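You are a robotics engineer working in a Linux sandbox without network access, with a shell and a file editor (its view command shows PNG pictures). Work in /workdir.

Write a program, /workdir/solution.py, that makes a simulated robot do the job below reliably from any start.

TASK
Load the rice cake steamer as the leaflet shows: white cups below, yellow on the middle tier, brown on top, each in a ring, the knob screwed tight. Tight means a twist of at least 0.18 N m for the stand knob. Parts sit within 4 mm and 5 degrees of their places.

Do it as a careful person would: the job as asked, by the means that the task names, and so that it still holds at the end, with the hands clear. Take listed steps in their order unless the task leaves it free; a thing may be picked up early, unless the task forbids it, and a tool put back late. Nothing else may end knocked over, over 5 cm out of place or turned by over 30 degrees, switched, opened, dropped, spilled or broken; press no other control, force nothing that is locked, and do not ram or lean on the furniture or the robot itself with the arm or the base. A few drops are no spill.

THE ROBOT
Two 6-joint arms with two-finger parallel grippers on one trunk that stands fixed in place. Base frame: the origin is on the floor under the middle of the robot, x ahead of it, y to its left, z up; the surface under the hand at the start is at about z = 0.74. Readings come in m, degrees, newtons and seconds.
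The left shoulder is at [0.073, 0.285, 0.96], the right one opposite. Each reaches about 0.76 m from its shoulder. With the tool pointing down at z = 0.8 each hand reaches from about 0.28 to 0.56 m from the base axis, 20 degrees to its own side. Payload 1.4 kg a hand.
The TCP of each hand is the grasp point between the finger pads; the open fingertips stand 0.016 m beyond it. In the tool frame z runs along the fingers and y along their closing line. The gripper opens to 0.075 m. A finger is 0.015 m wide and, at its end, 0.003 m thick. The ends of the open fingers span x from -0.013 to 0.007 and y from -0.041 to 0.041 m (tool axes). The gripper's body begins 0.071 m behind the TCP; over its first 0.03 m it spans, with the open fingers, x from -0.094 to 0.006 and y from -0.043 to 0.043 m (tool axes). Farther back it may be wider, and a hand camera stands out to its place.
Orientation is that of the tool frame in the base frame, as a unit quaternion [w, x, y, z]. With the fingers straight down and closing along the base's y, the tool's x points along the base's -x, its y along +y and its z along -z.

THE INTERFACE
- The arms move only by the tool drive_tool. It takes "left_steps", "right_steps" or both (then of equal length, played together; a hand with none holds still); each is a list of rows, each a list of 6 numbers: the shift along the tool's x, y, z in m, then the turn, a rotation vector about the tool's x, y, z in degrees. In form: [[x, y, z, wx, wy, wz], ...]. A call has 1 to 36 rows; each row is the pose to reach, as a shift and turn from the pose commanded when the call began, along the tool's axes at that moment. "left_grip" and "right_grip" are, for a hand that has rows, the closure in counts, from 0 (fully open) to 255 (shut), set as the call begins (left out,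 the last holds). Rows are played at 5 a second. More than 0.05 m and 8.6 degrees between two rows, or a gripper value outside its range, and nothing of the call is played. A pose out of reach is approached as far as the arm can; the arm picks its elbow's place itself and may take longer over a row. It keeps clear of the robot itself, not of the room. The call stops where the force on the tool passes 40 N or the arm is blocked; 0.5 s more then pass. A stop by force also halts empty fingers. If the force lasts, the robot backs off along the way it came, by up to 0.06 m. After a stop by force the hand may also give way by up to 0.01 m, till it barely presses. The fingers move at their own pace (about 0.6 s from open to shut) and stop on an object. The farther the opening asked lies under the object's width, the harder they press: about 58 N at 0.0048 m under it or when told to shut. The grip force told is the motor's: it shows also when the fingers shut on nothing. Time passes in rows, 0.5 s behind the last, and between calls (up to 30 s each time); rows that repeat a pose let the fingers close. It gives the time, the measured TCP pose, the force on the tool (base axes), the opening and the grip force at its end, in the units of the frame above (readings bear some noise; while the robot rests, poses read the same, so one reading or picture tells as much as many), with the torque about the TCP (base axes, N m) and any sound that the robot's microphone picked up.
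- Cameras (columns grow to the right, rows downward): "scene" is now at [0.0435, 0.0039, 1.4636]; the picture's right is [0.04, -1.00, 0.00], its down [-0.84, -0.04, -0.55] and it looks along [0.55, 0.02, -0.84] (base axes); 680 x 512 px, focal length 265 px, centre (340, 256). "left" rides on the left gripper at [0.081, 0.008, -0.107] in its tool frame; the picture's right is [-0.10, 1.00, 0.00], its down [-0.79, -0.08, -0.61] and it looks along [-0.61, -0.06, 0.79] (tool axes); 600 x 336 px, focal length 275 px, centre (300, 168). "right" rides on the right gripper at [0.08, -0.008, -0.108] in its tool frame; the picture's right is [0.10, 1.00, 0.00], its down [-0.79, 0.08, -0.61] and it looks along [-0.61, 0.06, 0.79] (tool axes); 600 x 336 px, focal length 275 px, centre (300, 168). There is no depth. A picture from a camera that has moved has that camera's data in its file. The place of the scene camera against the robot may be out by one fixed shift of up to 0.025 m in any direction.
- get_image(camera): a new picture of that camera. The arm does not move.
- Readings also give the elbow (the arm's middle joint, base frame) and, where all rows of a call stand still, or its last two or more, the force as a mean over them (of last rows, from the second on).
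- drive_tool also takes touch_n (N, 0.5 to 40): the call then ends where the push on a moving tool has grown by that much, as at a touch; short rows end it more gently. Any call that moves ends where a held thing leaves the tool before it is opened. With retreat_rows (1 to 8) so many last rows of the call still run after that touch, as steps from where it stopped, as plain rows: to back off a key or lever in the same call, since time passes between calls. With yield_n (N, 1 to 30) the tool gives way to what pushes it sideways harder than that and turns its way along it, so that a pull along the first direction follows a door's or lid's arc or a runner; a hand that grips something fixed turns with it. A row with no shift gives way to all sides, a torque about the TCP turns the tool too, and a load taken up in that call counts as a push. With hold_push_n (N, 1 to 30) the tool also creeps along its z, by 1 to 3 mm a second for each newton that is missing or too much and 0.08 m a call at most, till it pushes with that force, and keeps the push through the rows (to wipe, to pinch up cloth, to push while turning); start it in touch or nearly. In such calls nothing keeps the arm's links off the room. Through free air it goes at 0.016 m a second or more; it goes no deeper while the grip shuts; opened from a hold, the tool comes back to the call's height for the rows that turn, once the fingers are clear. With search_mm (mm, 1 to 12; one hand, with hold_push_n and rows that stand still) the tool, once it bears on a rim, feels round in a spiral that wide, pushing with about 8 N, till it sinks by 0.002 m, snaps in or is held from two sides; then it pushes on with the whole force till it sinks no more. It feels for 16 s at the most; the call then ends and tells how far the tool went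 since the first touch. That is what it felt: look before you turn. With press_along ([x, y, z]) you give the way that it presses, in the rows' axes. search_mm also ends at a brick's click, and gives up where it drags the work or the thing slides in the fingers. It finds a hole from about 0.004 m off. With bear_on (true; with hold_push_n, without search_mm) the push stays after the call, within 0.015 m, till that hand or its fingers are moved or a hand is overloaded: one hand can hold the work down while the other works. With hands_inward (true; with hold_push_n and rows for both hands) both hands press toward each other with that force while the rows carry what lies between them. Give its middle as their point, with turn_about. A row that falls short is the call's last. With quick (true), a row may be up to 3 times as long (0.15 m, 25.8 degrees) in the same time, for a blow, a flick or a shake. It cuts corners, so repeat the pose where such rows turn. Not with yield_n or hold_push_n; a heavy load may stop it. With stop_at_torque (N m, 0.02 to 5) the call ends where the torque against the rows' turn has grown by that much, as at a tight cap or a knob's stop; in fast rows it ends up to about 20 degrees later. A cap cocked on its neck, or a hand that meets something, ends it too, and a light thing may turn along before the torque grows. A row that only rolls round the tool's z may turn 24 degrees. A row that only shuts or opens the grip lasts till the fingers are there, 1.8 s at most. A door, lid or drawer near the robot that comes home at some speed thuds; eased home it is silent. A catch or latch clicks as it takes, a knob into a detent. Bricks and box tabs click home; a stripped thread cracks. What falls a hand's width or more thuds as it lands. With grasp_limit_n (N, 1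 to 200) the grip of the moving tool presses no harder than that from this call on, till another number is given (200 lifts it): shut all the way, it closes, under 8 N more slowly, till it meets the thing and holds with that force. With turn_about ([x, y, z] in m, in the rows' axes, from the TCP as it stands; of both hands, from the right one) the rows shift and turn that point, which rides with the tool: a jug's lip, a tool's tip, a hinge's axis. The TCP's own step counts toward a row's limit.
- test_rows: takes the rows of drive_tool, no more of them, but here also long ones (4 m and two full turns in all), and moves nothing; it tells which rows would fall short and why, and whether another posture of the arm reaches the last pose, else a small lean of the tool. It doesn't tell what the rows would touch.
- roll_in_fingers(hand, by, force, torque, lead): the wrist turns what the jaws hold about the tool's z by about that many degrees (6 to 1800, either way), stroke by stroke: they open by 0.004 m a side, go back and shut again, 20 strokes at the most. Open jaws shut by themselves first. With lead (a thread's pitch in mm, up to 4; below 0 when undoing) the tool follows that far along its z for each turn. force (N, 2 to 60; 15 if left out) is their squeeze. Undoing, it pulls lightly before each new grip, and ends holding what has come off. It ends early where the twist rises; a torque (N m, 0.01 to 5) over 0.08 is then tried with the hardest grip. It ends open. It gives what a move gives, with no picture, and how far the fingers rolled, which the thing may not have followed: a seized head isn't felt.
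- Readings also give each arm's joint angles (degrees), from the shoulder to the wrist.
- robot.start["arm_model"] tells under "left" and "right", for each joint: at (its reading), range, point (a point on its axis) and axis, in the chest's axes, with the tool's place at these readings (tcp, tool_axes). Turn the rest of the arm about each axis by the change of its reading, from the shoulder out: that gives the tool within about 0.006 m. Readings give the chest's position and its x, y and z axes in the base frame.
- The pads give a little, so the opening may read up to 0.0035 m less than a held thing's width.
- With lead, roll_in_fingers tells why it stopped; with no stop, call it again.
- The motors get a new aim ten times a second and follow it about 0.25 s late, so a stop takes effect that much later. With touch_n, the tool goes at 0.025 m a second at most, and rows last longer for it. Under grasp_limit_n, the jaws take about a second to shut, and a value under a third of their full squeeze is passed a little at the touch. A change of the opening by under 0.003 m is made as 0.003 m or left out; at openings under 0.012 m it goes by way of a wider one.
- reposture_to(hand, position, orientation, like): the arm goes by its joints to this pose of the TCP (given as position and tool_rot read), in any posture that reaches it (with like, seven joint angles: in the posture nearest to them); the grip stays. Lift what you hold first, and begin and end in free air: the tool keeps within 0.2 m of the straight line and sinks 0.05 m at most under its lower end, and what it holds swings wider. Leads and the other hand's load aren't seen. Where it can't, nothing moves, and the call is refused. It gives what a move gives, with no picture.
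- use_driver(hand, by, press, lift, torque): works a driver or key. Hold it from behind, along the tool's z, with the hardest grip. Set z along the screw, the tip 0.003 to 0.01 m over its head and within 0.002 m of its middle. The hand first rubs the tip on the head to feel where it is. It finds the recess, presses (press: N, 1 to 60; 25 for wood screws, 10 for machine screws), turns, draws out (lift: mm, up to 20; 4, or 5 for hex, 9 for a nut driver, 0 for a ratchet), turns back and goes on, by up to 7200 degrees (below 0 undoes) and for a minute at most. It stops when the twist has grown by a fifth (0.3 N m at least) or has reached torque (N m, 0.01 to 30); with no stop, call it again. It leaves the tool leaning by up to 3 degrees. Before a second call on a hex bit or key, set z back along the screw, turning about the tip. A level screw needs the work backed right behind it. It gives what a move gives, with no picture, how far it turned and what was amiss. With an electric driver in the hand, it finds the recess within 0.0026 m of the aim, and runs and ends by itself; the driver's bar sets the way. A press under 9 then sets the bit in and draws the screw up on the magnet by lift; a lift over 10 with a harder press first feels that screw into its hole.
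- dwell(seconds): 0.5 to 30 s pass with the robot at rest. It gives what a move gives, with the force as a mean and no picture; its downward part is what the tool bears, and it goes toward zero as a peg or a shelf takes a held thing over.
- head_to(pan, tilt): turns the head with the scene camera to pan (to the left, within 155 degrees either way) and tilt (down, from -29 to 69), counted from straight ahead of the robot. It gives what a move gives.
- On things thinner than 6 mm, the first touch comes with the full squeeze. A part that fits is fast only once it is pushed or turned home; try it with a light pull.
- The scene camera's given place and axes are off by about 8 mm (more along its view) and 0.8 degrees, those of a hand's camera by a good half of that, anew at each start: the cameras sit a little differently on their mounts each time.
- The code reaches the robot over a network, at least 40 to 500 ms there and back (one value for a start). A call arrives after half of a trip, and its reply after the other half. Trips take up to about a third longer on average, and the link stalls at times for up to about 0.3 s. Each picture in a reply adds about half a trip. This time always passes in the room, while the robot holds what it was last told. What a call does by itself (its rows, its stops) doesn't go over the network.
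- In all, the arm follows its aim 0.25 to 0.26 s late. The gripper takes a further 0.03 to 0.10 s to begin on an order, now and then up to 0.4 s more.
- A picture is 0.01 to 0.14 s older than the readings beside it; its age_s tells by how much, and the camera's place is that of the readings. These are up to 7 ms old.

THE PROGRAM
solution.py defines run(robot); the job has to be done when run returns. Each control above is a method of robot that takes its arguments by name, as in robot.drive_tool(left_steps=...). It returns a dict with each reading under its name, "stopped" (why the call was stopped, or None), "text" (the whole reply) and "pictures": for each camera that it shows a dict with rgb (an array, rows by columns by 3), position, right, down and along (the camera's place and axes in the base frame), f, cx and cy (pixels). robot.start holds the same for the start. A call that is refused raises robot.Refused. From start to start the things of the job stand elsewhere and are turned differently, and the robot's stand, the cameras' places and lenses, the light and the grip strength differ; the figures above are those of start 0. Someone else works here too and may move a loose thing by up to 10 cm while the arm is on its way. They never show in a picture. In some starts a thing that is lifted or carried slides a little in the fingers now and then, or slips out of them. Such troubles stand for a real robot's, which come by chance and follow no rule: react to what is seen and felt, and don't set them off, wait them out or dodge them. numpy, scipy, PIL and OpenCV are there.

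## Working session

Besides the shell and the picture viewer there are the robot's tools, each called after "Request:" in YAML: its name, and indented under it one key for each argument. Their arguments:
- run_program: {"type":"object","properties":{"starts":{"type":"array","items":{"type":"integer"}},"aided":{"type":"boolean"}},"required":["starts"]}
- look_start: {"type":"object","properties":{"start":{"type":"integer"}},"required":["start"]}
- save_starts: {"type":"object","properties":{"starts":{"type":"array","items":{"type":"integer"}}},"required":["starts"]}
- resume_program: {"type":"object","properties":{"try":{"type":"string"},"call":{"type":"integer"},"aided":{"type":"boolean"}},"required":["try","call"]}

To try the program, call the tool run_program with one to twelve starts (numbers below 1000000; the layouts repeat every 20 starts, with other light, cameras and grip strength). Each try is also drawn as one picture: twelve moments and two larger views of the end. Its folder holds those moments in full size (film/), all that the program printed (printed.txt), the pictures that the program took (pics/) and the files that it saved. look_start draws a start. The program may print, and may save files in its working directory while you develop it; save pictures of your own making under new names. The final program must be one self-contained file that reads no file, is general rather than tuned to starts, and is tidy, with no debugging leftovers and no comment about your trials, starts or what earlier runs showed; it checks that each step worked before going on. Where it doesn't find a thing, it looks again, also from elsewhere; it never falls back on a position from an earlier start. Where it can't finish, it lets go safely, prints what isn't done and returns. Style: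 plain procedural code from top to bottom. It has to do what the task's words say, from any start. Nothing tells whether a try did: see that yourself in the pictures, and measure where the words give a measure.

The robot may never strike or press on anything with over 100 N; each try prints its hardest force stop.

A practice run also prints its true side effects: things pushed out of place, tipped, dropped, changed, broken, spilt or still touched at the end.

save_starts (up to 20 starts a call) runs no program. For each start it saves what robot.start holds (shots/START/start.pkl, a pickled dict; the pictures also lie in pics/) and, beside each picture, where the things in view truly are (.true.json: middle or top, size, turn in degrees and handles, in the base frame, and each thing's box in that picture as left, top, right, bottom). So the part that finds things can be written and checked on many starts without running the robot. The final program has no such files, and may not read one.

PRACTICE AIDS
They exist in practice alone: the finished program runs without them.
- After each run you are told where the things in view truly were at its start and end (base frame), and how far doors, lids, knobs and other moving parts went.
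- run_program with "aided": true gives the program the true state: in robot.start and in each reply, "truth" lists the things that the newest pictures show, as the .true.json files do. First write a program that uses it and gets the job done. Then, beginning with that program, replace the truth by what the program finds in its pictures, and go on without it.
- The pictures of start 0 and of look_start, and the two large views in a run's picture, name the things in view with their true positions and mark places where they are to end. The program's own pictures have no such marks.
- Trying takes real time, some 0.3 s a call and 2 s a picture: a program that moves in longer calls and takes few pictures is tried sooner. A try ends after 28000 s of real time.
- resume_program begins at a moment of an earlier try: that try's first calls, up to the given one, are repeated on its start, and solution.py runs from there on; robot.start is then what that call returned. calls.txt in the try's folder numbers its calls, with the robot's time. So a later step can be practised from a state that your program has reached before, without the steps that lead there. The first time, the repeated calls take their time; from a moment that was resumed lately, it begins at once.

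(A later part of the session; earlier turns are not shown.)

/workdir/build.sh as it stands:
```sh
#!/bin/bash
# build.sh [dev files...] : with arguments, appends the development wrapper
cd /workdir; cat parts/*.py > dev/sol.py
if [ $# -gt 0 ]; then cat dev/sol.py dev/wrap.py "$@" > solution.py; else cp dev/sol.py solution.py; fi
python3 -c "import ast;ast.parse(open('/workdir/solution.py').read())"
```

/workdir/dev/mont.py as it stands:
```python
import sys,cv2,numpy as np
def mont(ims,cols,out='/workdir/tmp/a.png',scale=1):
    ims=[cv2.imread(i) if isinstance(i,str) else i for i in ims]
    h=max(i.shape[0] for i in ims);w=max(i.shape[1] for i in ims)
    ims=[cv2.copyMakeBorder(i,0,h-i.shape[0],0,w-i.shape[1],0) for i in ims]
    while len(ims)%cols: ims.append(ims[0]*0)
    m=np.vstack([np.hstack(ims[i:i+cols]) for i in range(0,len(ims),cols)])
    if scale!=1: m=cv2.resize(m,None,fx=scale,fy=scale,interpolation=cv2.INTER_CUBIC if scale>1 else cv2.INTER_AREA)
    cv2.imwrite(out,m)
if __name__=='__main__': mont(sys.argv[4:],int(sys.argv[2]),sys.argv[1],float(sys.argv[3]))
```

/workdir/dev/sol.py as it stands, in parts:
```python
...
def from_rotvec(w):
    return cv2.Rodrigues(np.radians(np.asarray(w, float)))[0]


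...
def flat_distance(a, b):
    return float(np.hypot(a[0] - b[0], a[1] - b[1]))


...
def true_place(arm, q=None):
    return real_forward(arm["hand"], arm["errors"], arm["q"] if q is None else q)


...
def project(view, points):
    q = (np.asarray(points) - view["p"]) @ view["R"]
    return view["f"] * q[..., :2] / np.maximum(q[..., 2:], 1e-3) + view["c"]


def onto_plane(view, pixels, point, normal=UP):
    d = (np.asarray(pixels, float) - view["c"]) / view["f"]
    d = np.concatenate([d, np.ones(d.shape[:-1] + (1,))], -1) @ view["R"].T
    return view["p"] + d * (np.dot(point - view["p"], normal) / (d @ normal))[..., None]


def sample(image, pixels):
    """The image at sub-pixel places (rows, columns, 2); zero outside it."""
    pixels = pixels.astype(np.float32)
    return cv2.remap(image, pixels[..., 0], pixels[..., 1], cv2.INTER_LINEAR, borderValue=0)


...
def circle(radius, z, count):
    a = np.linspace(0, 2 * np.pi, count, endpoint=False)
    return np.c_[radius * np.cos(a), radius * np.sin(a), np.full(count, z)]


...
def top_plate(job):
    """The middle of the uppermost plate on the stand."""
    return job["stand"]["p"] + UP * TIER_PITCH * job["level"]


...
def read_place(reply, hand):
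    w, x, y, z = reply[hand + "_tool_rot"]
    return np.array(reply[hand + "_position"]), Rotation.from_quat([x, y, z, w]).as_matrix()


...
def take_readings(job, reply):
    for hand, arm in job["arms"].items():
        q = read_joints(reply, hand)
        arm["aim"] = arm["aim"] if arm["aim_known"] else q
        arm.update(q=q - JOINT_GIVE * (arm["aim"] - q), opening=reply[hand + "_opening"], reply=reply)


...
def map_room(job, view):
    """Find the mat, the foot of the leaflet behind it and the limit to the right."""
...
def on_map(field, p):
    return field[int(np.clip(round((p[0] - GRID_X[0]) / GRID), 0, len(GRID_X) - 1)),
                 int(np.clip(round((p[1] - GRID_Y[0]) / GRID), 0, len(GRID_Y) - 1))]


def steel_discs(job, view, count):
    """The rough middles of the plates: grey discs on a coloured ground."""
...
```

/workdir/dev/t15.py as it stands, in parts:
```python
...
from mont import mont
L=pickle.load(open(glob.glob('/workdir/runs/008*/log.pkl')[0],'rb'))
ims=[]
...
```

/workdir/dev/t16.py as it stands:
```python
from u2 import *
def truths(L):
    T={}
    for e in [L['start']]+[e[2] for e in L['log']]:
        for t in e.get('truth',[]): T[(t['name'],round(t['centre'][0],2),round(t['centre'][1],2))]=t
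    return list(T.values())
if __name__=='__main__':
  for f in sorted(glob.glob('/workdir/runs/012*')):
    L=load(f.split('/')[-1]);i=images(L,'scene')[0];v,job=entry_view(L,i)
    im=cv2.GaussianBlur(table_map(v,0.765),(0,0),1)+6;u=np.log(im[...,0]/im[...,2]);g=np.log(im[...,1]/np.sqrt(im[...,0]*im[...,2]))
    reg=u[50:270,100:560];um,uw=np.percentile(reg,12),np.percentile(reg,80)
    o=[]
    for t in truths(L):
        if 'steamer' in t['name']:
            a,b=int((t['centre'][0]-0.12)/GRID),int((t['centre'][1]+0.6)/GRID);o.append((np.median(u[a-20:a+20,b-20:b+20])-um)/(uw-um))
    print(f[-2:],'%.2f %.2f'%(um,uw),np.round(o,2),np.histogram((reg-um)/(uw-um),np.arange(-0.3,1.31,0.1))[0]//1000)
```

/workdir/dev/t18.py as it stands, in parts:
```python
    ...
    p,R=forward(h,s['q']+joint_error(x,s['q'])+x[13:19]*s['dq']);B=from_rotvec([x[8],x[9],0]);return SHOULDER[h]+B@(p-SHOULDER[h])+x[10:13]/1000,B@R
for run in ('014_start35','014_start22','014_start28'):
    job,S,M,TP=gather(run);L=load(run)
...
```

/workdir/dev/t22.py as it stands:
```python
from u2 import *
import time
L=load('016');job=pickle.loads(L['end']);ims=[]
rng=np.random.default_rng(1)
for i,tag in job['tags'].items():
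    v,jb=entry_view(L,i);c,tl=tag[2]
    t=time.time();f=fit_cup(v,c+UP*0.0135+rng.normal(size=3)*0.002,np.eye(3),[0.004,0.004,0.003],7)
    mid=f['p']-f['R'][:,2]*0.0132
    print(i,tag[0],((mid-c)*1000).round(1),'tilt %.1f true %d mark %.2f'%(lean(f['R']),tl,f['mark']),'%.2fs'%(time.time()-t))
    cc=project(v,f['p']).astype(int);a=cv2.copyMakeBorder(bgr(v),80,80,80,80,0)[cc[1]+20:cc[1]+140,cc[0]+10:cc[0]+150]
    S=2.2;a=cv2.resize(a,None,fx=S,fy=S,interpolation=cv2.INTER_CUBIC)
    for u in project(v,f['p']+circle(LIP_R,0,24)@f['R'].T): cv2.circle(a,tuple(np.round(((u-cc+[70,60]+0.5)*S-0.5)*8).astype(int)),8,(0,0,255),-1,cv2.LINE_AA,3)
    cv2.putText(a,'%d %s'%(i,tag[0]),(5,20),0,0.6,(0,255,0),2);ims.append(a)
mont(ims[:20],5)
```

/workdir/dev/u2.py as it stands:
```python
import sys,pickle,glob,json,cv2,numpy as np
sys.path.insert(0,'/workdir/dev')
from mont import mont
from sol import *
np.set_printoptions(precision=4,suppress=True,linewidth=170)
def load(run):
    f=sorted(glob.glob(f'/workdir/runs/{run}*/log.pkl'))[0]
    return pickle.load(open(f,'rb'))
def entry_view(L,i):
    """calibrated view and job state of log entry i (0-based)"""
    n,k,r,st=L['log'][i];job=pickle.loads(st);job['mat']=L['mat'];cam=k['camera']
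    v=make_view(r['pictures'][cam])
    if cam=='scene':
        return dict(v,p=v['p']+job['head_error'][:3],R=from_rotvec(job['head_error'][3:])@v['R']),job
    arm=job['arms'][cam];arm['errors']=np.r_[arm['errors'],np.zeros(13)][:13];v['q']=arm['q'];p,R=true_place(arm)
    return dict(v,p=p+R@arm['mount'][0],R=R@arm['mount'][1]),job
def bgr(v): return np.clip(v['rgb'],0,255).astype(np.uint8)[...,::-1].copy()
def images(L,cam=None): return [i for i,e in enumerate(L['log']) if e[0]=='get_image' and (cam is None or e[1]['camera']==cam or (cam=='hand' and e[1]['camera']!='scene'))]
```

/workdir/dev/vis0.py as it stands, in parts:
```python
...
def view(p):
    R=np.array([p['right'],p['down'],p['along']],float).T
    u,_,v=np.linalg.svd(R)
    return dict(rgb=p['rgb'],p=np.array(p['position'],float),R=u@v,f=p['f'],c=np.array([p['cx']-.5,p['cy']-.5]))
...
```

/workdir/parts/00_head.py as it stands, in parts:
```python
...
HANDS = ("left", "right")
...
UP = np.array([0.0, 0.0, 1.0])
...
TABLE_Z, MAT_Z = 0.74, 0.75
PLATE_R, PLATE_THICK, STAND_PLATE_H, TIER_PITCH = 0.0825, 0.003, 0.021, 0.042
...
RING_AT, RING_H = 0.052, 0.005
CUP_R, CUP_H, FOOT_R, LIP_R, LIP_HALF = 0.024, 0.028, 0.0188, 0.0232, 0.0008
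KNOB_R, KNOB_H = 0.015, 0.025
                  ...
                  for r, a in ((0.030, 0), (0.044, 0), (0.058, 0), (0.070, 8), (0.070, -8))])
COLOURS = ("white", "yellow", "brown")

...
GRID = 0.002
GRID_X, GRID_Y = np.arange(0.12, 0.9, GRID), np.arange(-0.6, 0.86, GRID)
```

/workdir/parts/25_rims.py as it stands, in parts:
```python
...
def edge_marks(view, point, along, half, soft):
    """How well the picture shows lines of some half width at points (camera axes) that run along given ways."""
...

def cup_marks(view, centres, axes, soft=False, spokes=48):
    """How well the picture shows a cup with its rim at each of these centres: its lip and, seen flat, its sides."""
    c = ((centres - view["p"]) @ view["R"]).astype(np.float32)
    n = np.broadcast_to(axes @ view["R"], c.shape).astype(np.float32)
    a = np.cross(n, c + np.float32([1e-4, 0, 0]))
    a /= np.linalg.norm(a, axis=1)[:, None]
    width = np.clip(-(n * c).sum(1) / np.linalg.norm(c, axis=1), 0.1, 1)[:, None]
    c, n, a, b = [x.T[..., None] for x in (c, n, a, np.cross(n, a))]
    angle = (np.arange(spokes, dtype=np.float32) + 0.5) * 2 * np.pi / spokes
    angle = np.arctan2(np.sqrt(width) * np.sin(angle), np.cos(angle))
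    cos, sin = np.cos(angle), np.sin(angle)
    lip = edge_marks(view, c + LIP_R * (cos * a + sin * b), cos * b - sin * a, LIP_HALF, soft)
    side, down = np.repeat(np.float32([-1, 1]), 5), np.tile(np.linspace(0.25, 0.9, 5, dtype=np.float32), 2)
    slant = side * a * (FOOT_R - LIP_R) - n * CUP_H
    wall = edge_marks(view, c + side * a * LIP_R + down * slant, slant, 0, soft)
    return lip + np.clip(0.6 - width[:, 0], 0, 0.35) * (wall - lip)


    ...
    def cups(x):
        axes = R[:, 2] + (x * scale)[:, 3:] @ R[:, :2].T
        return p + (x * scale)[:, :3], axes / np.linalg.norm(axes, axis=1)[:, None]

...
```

```bash
cd /workdir/dev; cat > t24.py <<'E'
from u2 import *
from t16 import truths
ims=[]
for run in ('015','016','014_start28'):
    L=load(run);job=pickle.loads(L['end']);kn=[t for t in job['things'] if t['kind']=='knob']
    if not kn: continue
    p=kn[0]['p'];opts=[]
    for i in images(L,'hand'):
        v,jb=entry_view(L,i);cam=L['log'][i][1]['camera'];arm=job['arms'][cam];P,R=true_place(arm,v['q']);v=dict(v,p=P+R@arm['mount'][0],R=R@arm['mount'][1])
        c=project(v,p-0.012*UP);d=np.linalg.norm(p-v['p'])
        if 30<c[0]<570 and 25<c[1]<130: opts.append((d,i,v,c))
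    for d,i,v,c in sorted(opts,key=lambda o:o[0])[:4]:
        c=c.astype(int);a=cv2.copyMakeBorder(bgr(v),80,80,80,80,0)[c[1]+40:c[1]+120,c[0]+40:c[0]+120]
        a=(255*(a/255.)**0.6).astype(np.uint8);S=4.5;a=cv2.resize(a,None,fx=S,fy=S,interpolation=cv2.INTER_CUBIC)
        for r,z in ((0.015,0),(0.015,-0.017),(0.0105,-0.025)):
          for u in project(v,p+circle(r,z,16)): cv2.circle(a,tuple(np.round(((u-c+40+0.5)*S-0.5)*8).astype(int)),8,(0,0,255),-1,cv2.LINE_AA,3)
        cv2.putText(a,'%s %d %.2f'%(run,i,d),(5,20),0,0.6,(0,255,0),2);ims.append(a)
mont(ims[:8],4)
E
python3 t24.py
```

```text
(no output)
```

View /workdir/tmp/a.png

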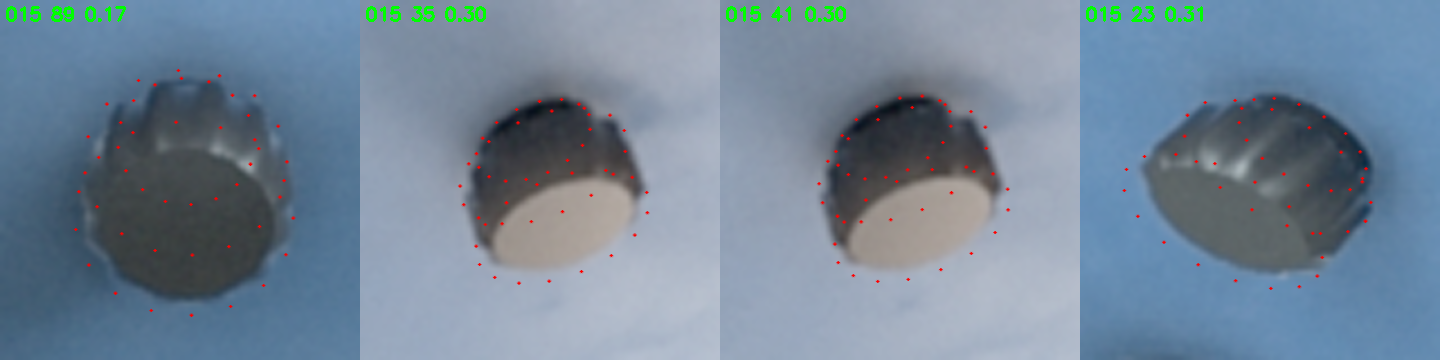

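```bash
cd /workdir; python3 - <<'E'
s=open('parts/25_rims.py').read()
a=s.index('def cup_marks')
s=s[:a]+'''def outline_marks(view, kind, centres, axes, soft=False, spokes=48):
    """How well the picture shows a cup or the knob with its top at each of these centres: its rim and its sides."""
    radius, half, (upper, first), (lower, last), weight = OUTLINES[kind]
    c = ((centres - view["p"]) @ view["R"]).astype(np.float32)
    n = np.broadcast_to(axes @ view["R"], c.shape).astype(np.float32)
    a = np.cross(n, c + np.float32([1e-4, 0, 0]))
    a /= np.linalg.norm(a, axis=1)[:, None]
    width = np.clip(-(n * c).sum(1) / np.linalg.norm(c, axis=1), 0.1, 1)[:, None]
    c, n, a, b = [x.T[..., None] for x in (c, n, a, np.cross(n, a))]
    angle = (np.arange(spokes, dtype=np.float32) + 0.5) * 2 * np.pi / spokes
    angle = np.arctan2(np.sqrt(width) * np.sin(angle), np.cos(angle))
    cos, sin = np.cos(angle), np.sin(angle)
    rim = edge_marks(view, c + radius * (cos * a + sin * b), cos * b - sin * a, half, soft)
    side, down = np.repeat(np.float32([-1, 1]), 5), np.tile(np.linspace(0, 1, 5, dtype=np.float32), 2)
    slant = side * a * (lower - upper) - n * (last - first)
    wall = edge_marks(view, c + side * a * upper - n * first + down * slant, slant, 0, soft)
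    return rim + np.clip(weight - width[:, 0], 0, 0.35) * (wall - rim)


def axes_along(axis):
    """The axes of a thing that leans so that its own vertical is this axis."""
    pivot = np.cross(UP, axis)
    return from_rotvec(pivot / (np.linalg.norm(pivot) + 1e-12) * np.degrees(np.arccos(np.clip(axis[2], -1, 1))))


def fit_outline(view, kind, p, R, spread, tilt):
    """The pose of a cup or the knob near a believed one that best fits the picture, with its mark."""
    rng, scale = np.random.default_rng(0), np.r_[np.broadcast_to(spread, 3), [np.radians(tilt)] * 2]

    def poses(x):
        axes = R[:, 2] + (x * scale)[:, 3:] @ R[:, :2].T
        return p + (x * scale)[:, :3], axes / np.linalg.norm(axes, axis=1)[:, None]

    x = rng.normal(size=(3000, 5)) * rng.choice([0.3, 1.0], (3000, 1))
    for step in range(22):
        soft = step < 3 and np.linalg.norm(p - view["p"]) < 0.5
        doubt = 0.012 * np.log1p(6 * x ** 2).sum(1) + 0.05 * np.maximum(abs(x) - 2.5, 0).sum(1)
        x = x[np.argsort(doubt - outline_marks(view, kind, *poses(x), soft))[:80 - 3 * step]]
        a, b, c = x[rng.integers(len(x), size=(3, 350))]
        x = np.vstack([x, a + rng.uniform(0.1, 0.7, (350, 1)) * (b - c) + 0.2 * 0.85 ** step * rng.normal(size=a.shape)])
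    centres, axes = poses(x[:1])
    return {"kind": kind, "p": centres[0], "R": axes_along(axes[0]), "mark": outline_marks(view, kind, centres, axes)[0]}


'''
open('parts/25_rims.py','w').write(s)
s=open('parts/00_head.py').read()
s=s.replace('CUP_R, CUP_H, FOOT_R, LIP_R, LIP_HALF = 0.024, 0.028, 0.0188, 0.0232, 0.0008','CUP_R, CUP_H, FOOT_R = 0.024, 0.028, 0.0188')
s=s.replace('COLOURS = ("white", "yellow", "brown")','''# Outlines: the rim's radius and half width, the side's two ends (radius, depth) and the side's weight.
OUTLINES = {"cup": (0.0232, 0.0008, (0.0221, 0.007), (0.0193, 0.025), 0.6),
            "knob": (0.0125, 0.0, (0.0147, 0.004), (0.0147, 0.016), 1.15)}
COLOURS = ("white", "yellow", "brown")
TINTS = np.array([[0.05, 0.08], [0.22, 1.1], [0.52, 0.55]])''')
open('parts/00_head.py','w').write(s)
E
cat > parts/55_find.py <<'E'
# ---------------------------------------------------------------- finding the loose things

def ground_at(job, p):
    return MAT_Z if on_map(job["mat"], p) > 0 else TABLE_Z


def batter_colour(view, cup):
    """The colour inside a cup, or None where it is no batter's."""
    inside = cup["p"] + np.vstack([circle(r, 0, 12) for r in (0.004, 0.009, 0.014)]) @ cup["R"].T
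    rgb = np.log(sample(view["rgb"], project(view, inside)[None])[0] + 6)
    gaps = np.linalg.norm((TINTS - np.median(rgb[:, :2] - rgb[:, 1:], 0)) * [2, 1], axis=1)
    return COLOURS[gaps.argmin()] if gaps.min() < 0.65 else None


def darkness(view, knobs):
    """How much darker the picture is at each of these places than all round it."""
    def brightness(radius):
        return sample(view["rgb"].max(2) + 5, project(view, knobs[:, None] + circle(radius, -0.012, 10)))

    return 1 - np.percentile(brightness(0.006), 40, axis=1) / np.maximum(np.percentile(brightness(0.034), 15, axis=1), 1)


def resting_poses(job, height):
    """Every pose in which a thing can stand: on the mat, on the table, or leaning over the mat's edge."""
    X, Y = np.meshgrid(GRID_X, GRID_Y, indexing="ij")
    mat, outward = job["mat"], -np.dstack(np.gradient(job["mat"], GRID))
    centres, axes = [], []
    for where, z, slope in ((mat > -0.01, MAT_Z, 0), (mat < -0.01, TABLE_Z, 0), (abs(mat + 0.02) < 0.025, 0.745, 0.38)):
        where &= (mat > -0.2) & (X < job["back"] - 0.02) & (X > 0.16)
        centres.append(np.c_[X[where], Y[where], np.full(where.sum(), z + height)])
        axes.append(np.c_[slope * outward[where], np.ones(where.sum())])
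    axes = np.vstack(axes)
    return np.vstack(centres), axes / np.linalg.norm(axes, axis=1)[:, None]


def in_sight(job, view, points):
    """Which of the points lie in the picture, and neither on a plate nor behind the loaded stand."""
    pixels = project(view, points)
    seen = ((pixels > 8) & (pixels < np.array(view["rgb"].shape[1::-1]) - 8)).all(1)
    for tier in job["things"]:
        if tier["kind"] == "tier":
            seen &= np.hypot(*(points - tier["p"]).T[:2]) > PLATE_R + 0.005
    for z in np.linspace(MAT_Z + 0.025, top_plate(job)[2] + (CUP_H if job["filled"] else 0.008), 4):
        seen &= np.hypot(*(onto_plane(view, pixels, UP * z) - job["stand"]["p"]).T[:2]) > PLATE_R
    return seen


def find_loose(job, view, kind):
    """The cups or knobs that a picture seems to show on the table, the likeliest first."""
    centres, axes = resting_poses(job, CUP_H if kind == "cup" else KNOB_H)
    sight = view["p"] - centres
    seen = in_sight(job, view, centres) & ((sight * axes).sum(1) > 0.3 * np.linalg.norm(sight, axis=1))
    seen &= np.linalg.norm(sight, axis=1) < (0.45 if "q" in view else 1.5)
    centres, axes, found = centres[seen], axes[seen], []
    marks = np.full(len(centres) + 1, -1.0)
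    for i in range(0, len(centres), 8000):
        part = slice(i, min(i + 8000, len(centres)))
        marks[part] = outline_marks(view, kind, centres[part], axes[part], "q" in view, 24)
        if kind == "knob":
            marks[part] *= np.clip(darkness(view, centres[part]) / 0.4, 0, 1)
    for _ in range(22 if kind == "cup" else 4):
        best = marks.argmax()
        if marks[best] < 0.15:
            break
        marks[:-1][np.hypot(*(centres - centres[best]).T[:2]) < 0.04] = -1
        thing = fit_outline(view, kind, centres[best], axes_along(axes[best]), 0.003, 3 if axes[best, 2] > 0.99 else 8)
        thing["colour"] = batter_colour(view, thing) if kind == "cup" else None
        if thing["colour"] or kind == "knob":
            found.append(thing)
    return sorted(found, key=lambda thing: -thing["mark"])


E
./build.sh; cd dev; sed -i 's/fit_cup(v,/fit_outline(v,"cup",/; s/LIP_R/0.0232/' t22.py; python3 t22.py | head -12; cat > t23.py <<'E'
from u2 import *
from t16 import truths
import time
for f in sorted(glob.glob('/workdir/runs/012*')):
    L=load(f.split('/')[-1]);i=images(L,'scene')[0];v,job=entry_view(L,i)
    map_room(job,v);m=steel_discs(job,v,3)
    job['stand']={'p':m[0]};job['things']=[dict(kind='tier',p=p) for p in m[1:]]
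    t=time.time();cups=find_loose(job,v,'cup');kn=find_loose(job,v,'knob');t=time.time()-t
    T=[x for x in truths(L) if 'cup' in x['name']];K=[x for x in truths(L) if 'knob' in x['name']][0]
    good=[];bad=[];used=set()
    P=np.array([x['centre'] for x in T]);C=np.array([c['p'] for c in cups[:9]]);D=(C[:,None]-P[None]);sh=np.median(D[np.arange(9),np.linalg.norm(D,axis=2).argmin(1)],0)
    for c in cups:
        d=[flat_distance(c['p']-sh,x['centre']) for x in T];k=int(np.argmin(d));ok=d[k]<0.03 and k not in used and c['colour'] in T[k]['name']
        if ok: used.add(k);good.append('%s%s%d'%(T[k]['name'][0],'/' if T[k]['tilt'] else '_' if T[k]['centre'][2]<0.76 else '',100*c['mark']))
        else: bad.append('%s%d'%(c['colour'][0],100*c['mark']))
    print(f[-2:],len(T),len(good),' '.join(good[-3:]),'| false',' '.join(bad[:4]),'| knob',[(int(100*k['mark']),int(1000*flat_distance(k['p']-sh,K['centre'])),int(100*darkness(v,k['p'][None])[0])) for k in kn],'%.1fs'%t)
E
python3 t23.py
```

```text
43 hover [-1.4 -0.5 -2.9] tilt 2.3 true 0 mark 0.72 0.07s
46 around [-0.8 -0.7 -1.1] tilt 0.9 true 0 mark 0.65 0.06s
52 held [ 0.3 -0.7  0.5] tilt 0.6 true 0 mark 0.61 0.06s
60 around [-0.   0.4  0.1] tilt 0.9 true 0 mark 0.62 0.06s
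83 around [-0.1  1.  -0.5] tilt 9.2 true 9 mark 0.83 0.06s
95 held [ 0.3  1.1 -1.3] tilt 0.6 true 1 mark 0.60 0.06s
102 around [-0.3  1.3  0.5] tilt 8.3 true 8 mark 0.85 0.06s
119 around [-0.4  0.8 -0.2] tilt 9.0 true 9 mark 0.85 0.06s
137 held [-0.6 -0.7  0.2] tilt 0.3 true 0 mark 0.60 0.05s
144 around [0.3 0.  0.5] tilt 0.9 true 0 mark 0.58 0.05s
176 held [ 0.  -1.2  0.7] tilt 8.3 true 8 mark 0.67 0.06s
183 around [-0.4  0.4  0.3] tilt 0.2 true 0 mark 0.64 0.06s
22 12 12 b63 b59 w53 | false w44 b30 b28 b26 | knob [(54, 7, 12), (21, 686, 31), (17, 115, 41)] 2.2s
23 12 12 y68 b67 b59 | false w40 w34 w27 b26 | knob [(55, 2, 33), (29, 373, 26), (26, 303, 31), (21, 413, 41)] 2.6s
25 12 12 b67 b61 b/39 | false w43 w32 w32 w30 | knob [(54, 6, 26), (34, 568, 39), (31, 370, 45), (28, 491, 11)] 2.6s
26 12 12 w66 y_63 b48 | false w44 w30 w27 b27 | knob [(52, 8, 26), (28, 591, 16), (28, 420, 40)] 2.9s
28 12 12 w62 b56 b/31 | false w41 w28 | knob [(53, 3, 33), (25, 384, 30), (23, 597, 30), (21, 550, 39)] 2.6s
30 12 11 w67 b64 b_51 | false w42 w34 b29 b29 | knob [(55, 7, 28), (36, 464, 30), (30, 420, 26), (22, 505, 46)] 2.7s
32 12 12 b64 w62 b59 | false w44 w37 w30 w29 | knob [(56, 7, 3), (34, 487, 9), (30, 420, 42), (27, 482, 43)] 2.5s
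33 12 12 b62 b62 b51 | false w44 b28 b26 b25 | knob [(54, 0, 35), (33, 773, 28), (27, 337, 48), (21, 372, 24)] 2.5s
34 12 12 b64 b_50 b49 | false w45 w33 w33 b32 | knob [(58, 2, 49), (31, 268, 33), (23, 330, 58), (22, 372, 12)] 2.5s
35 12 12 w68 w67 b/31 | false w37 w30 w28 | knob [(53, 3, 42), (32, 457, 27), (26, 665, 45), (22, 515, 46)] 2.8s
36 12 12 b69 y67 b60 | false w38 w37 w28 w27 | knob [(52, 5, 51), (34, 618, 14), (34, 540, 34), (27, 584, 34)] 2.8s
39 12 12 b66 b62 b_47 | false w44 w30 b30 w30 | knob [(54, 3, -32), (29, 350, 33), (21, 75, 26), (17, 413, 43)] 2.7s
```

```bash
cd /workdir/dev; cat > t25.py <<'E'
from u2 import *
for f in sorted(glob.glob('/workdir/runs/01[3456]*')+glob.glob('/workdir/runs/008*')):
    try: L=load(f.split('/')[-1])
    except Exception as e: continue
    prev=None
    for i,e in enumerate(L['log']):
        T=e[2].get('truth')
        if T is None or e[0]=='get_image': prev=T;continue
        if prev and len(prev)==len(T):
            for a,b in zip(prev,T):
                d=np.linalg.norm(np.subtract(a['centre'],b['centre']))
                h=min(np.linalg.norm(np.subtract(e[2][s+'_position'],b['centre'])) for s in HANDS)
                op=min(e[2][s+'_opening'] for s in HANDS)
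                if d>0.01 and op>0.06: print(f[-11:],i,a['name'],a['centre'],b['centre'],'moved %.3f'%d,'hand %.3f'%h,'t',e[2]['time_s'])
        prev=T
E
python3 t25.py
```

```text
013_start35 47 white batter cup [0.592, -0.243, 0.764] [0.557, -0.262, 0.764] moved 0.040 hand 0.375 t 99.0
013_start35 47 yellow batter cup [0.577, -0.33, 0.764] [0.562, -0.335, 0.764] moved 0.016 hand 0.440 t 99.0
013_start35 47 yellow batter cup [0.494, -0.166, 0.764] [0.371, 0.014, 0.764] moved 0.218 hand 0.054 t 99.0
013_start35 47 yellow batter cup [0.484, -0.263, 0.764] [0.467, -0.25, 0.764] moved 0.021 hand 0.323 t 99.0
013_start35 48 yellow batter cup [0.371, 0.014, 0.764] [0.38, 0.02, 0.764] moved 0.011 hand 0.055 t 100.3
015_start35 51 white batter cup [0.402, -0.249, 0.764] [0.384, -0.274, 0.764] moved 0.031 hand 0.030 t 104.1
015_start35 83 white batter cup [0.391, -0.289, 0.764] [0.39, -0.254, 0.764] moved 0.035 hand 0.066 t 174.3
015_start35 83 brown batter cup [0.404, -0.341, 0.77] [0.395, -0.418, 0.754] moved 0.079 hand 0.102 t 174.3
016_start22 41 white batter cup [0.446, -0.275, 0.764] [0.412, -0.236, 0.764] moved 0.052 hand 0.098 t 87.8
```

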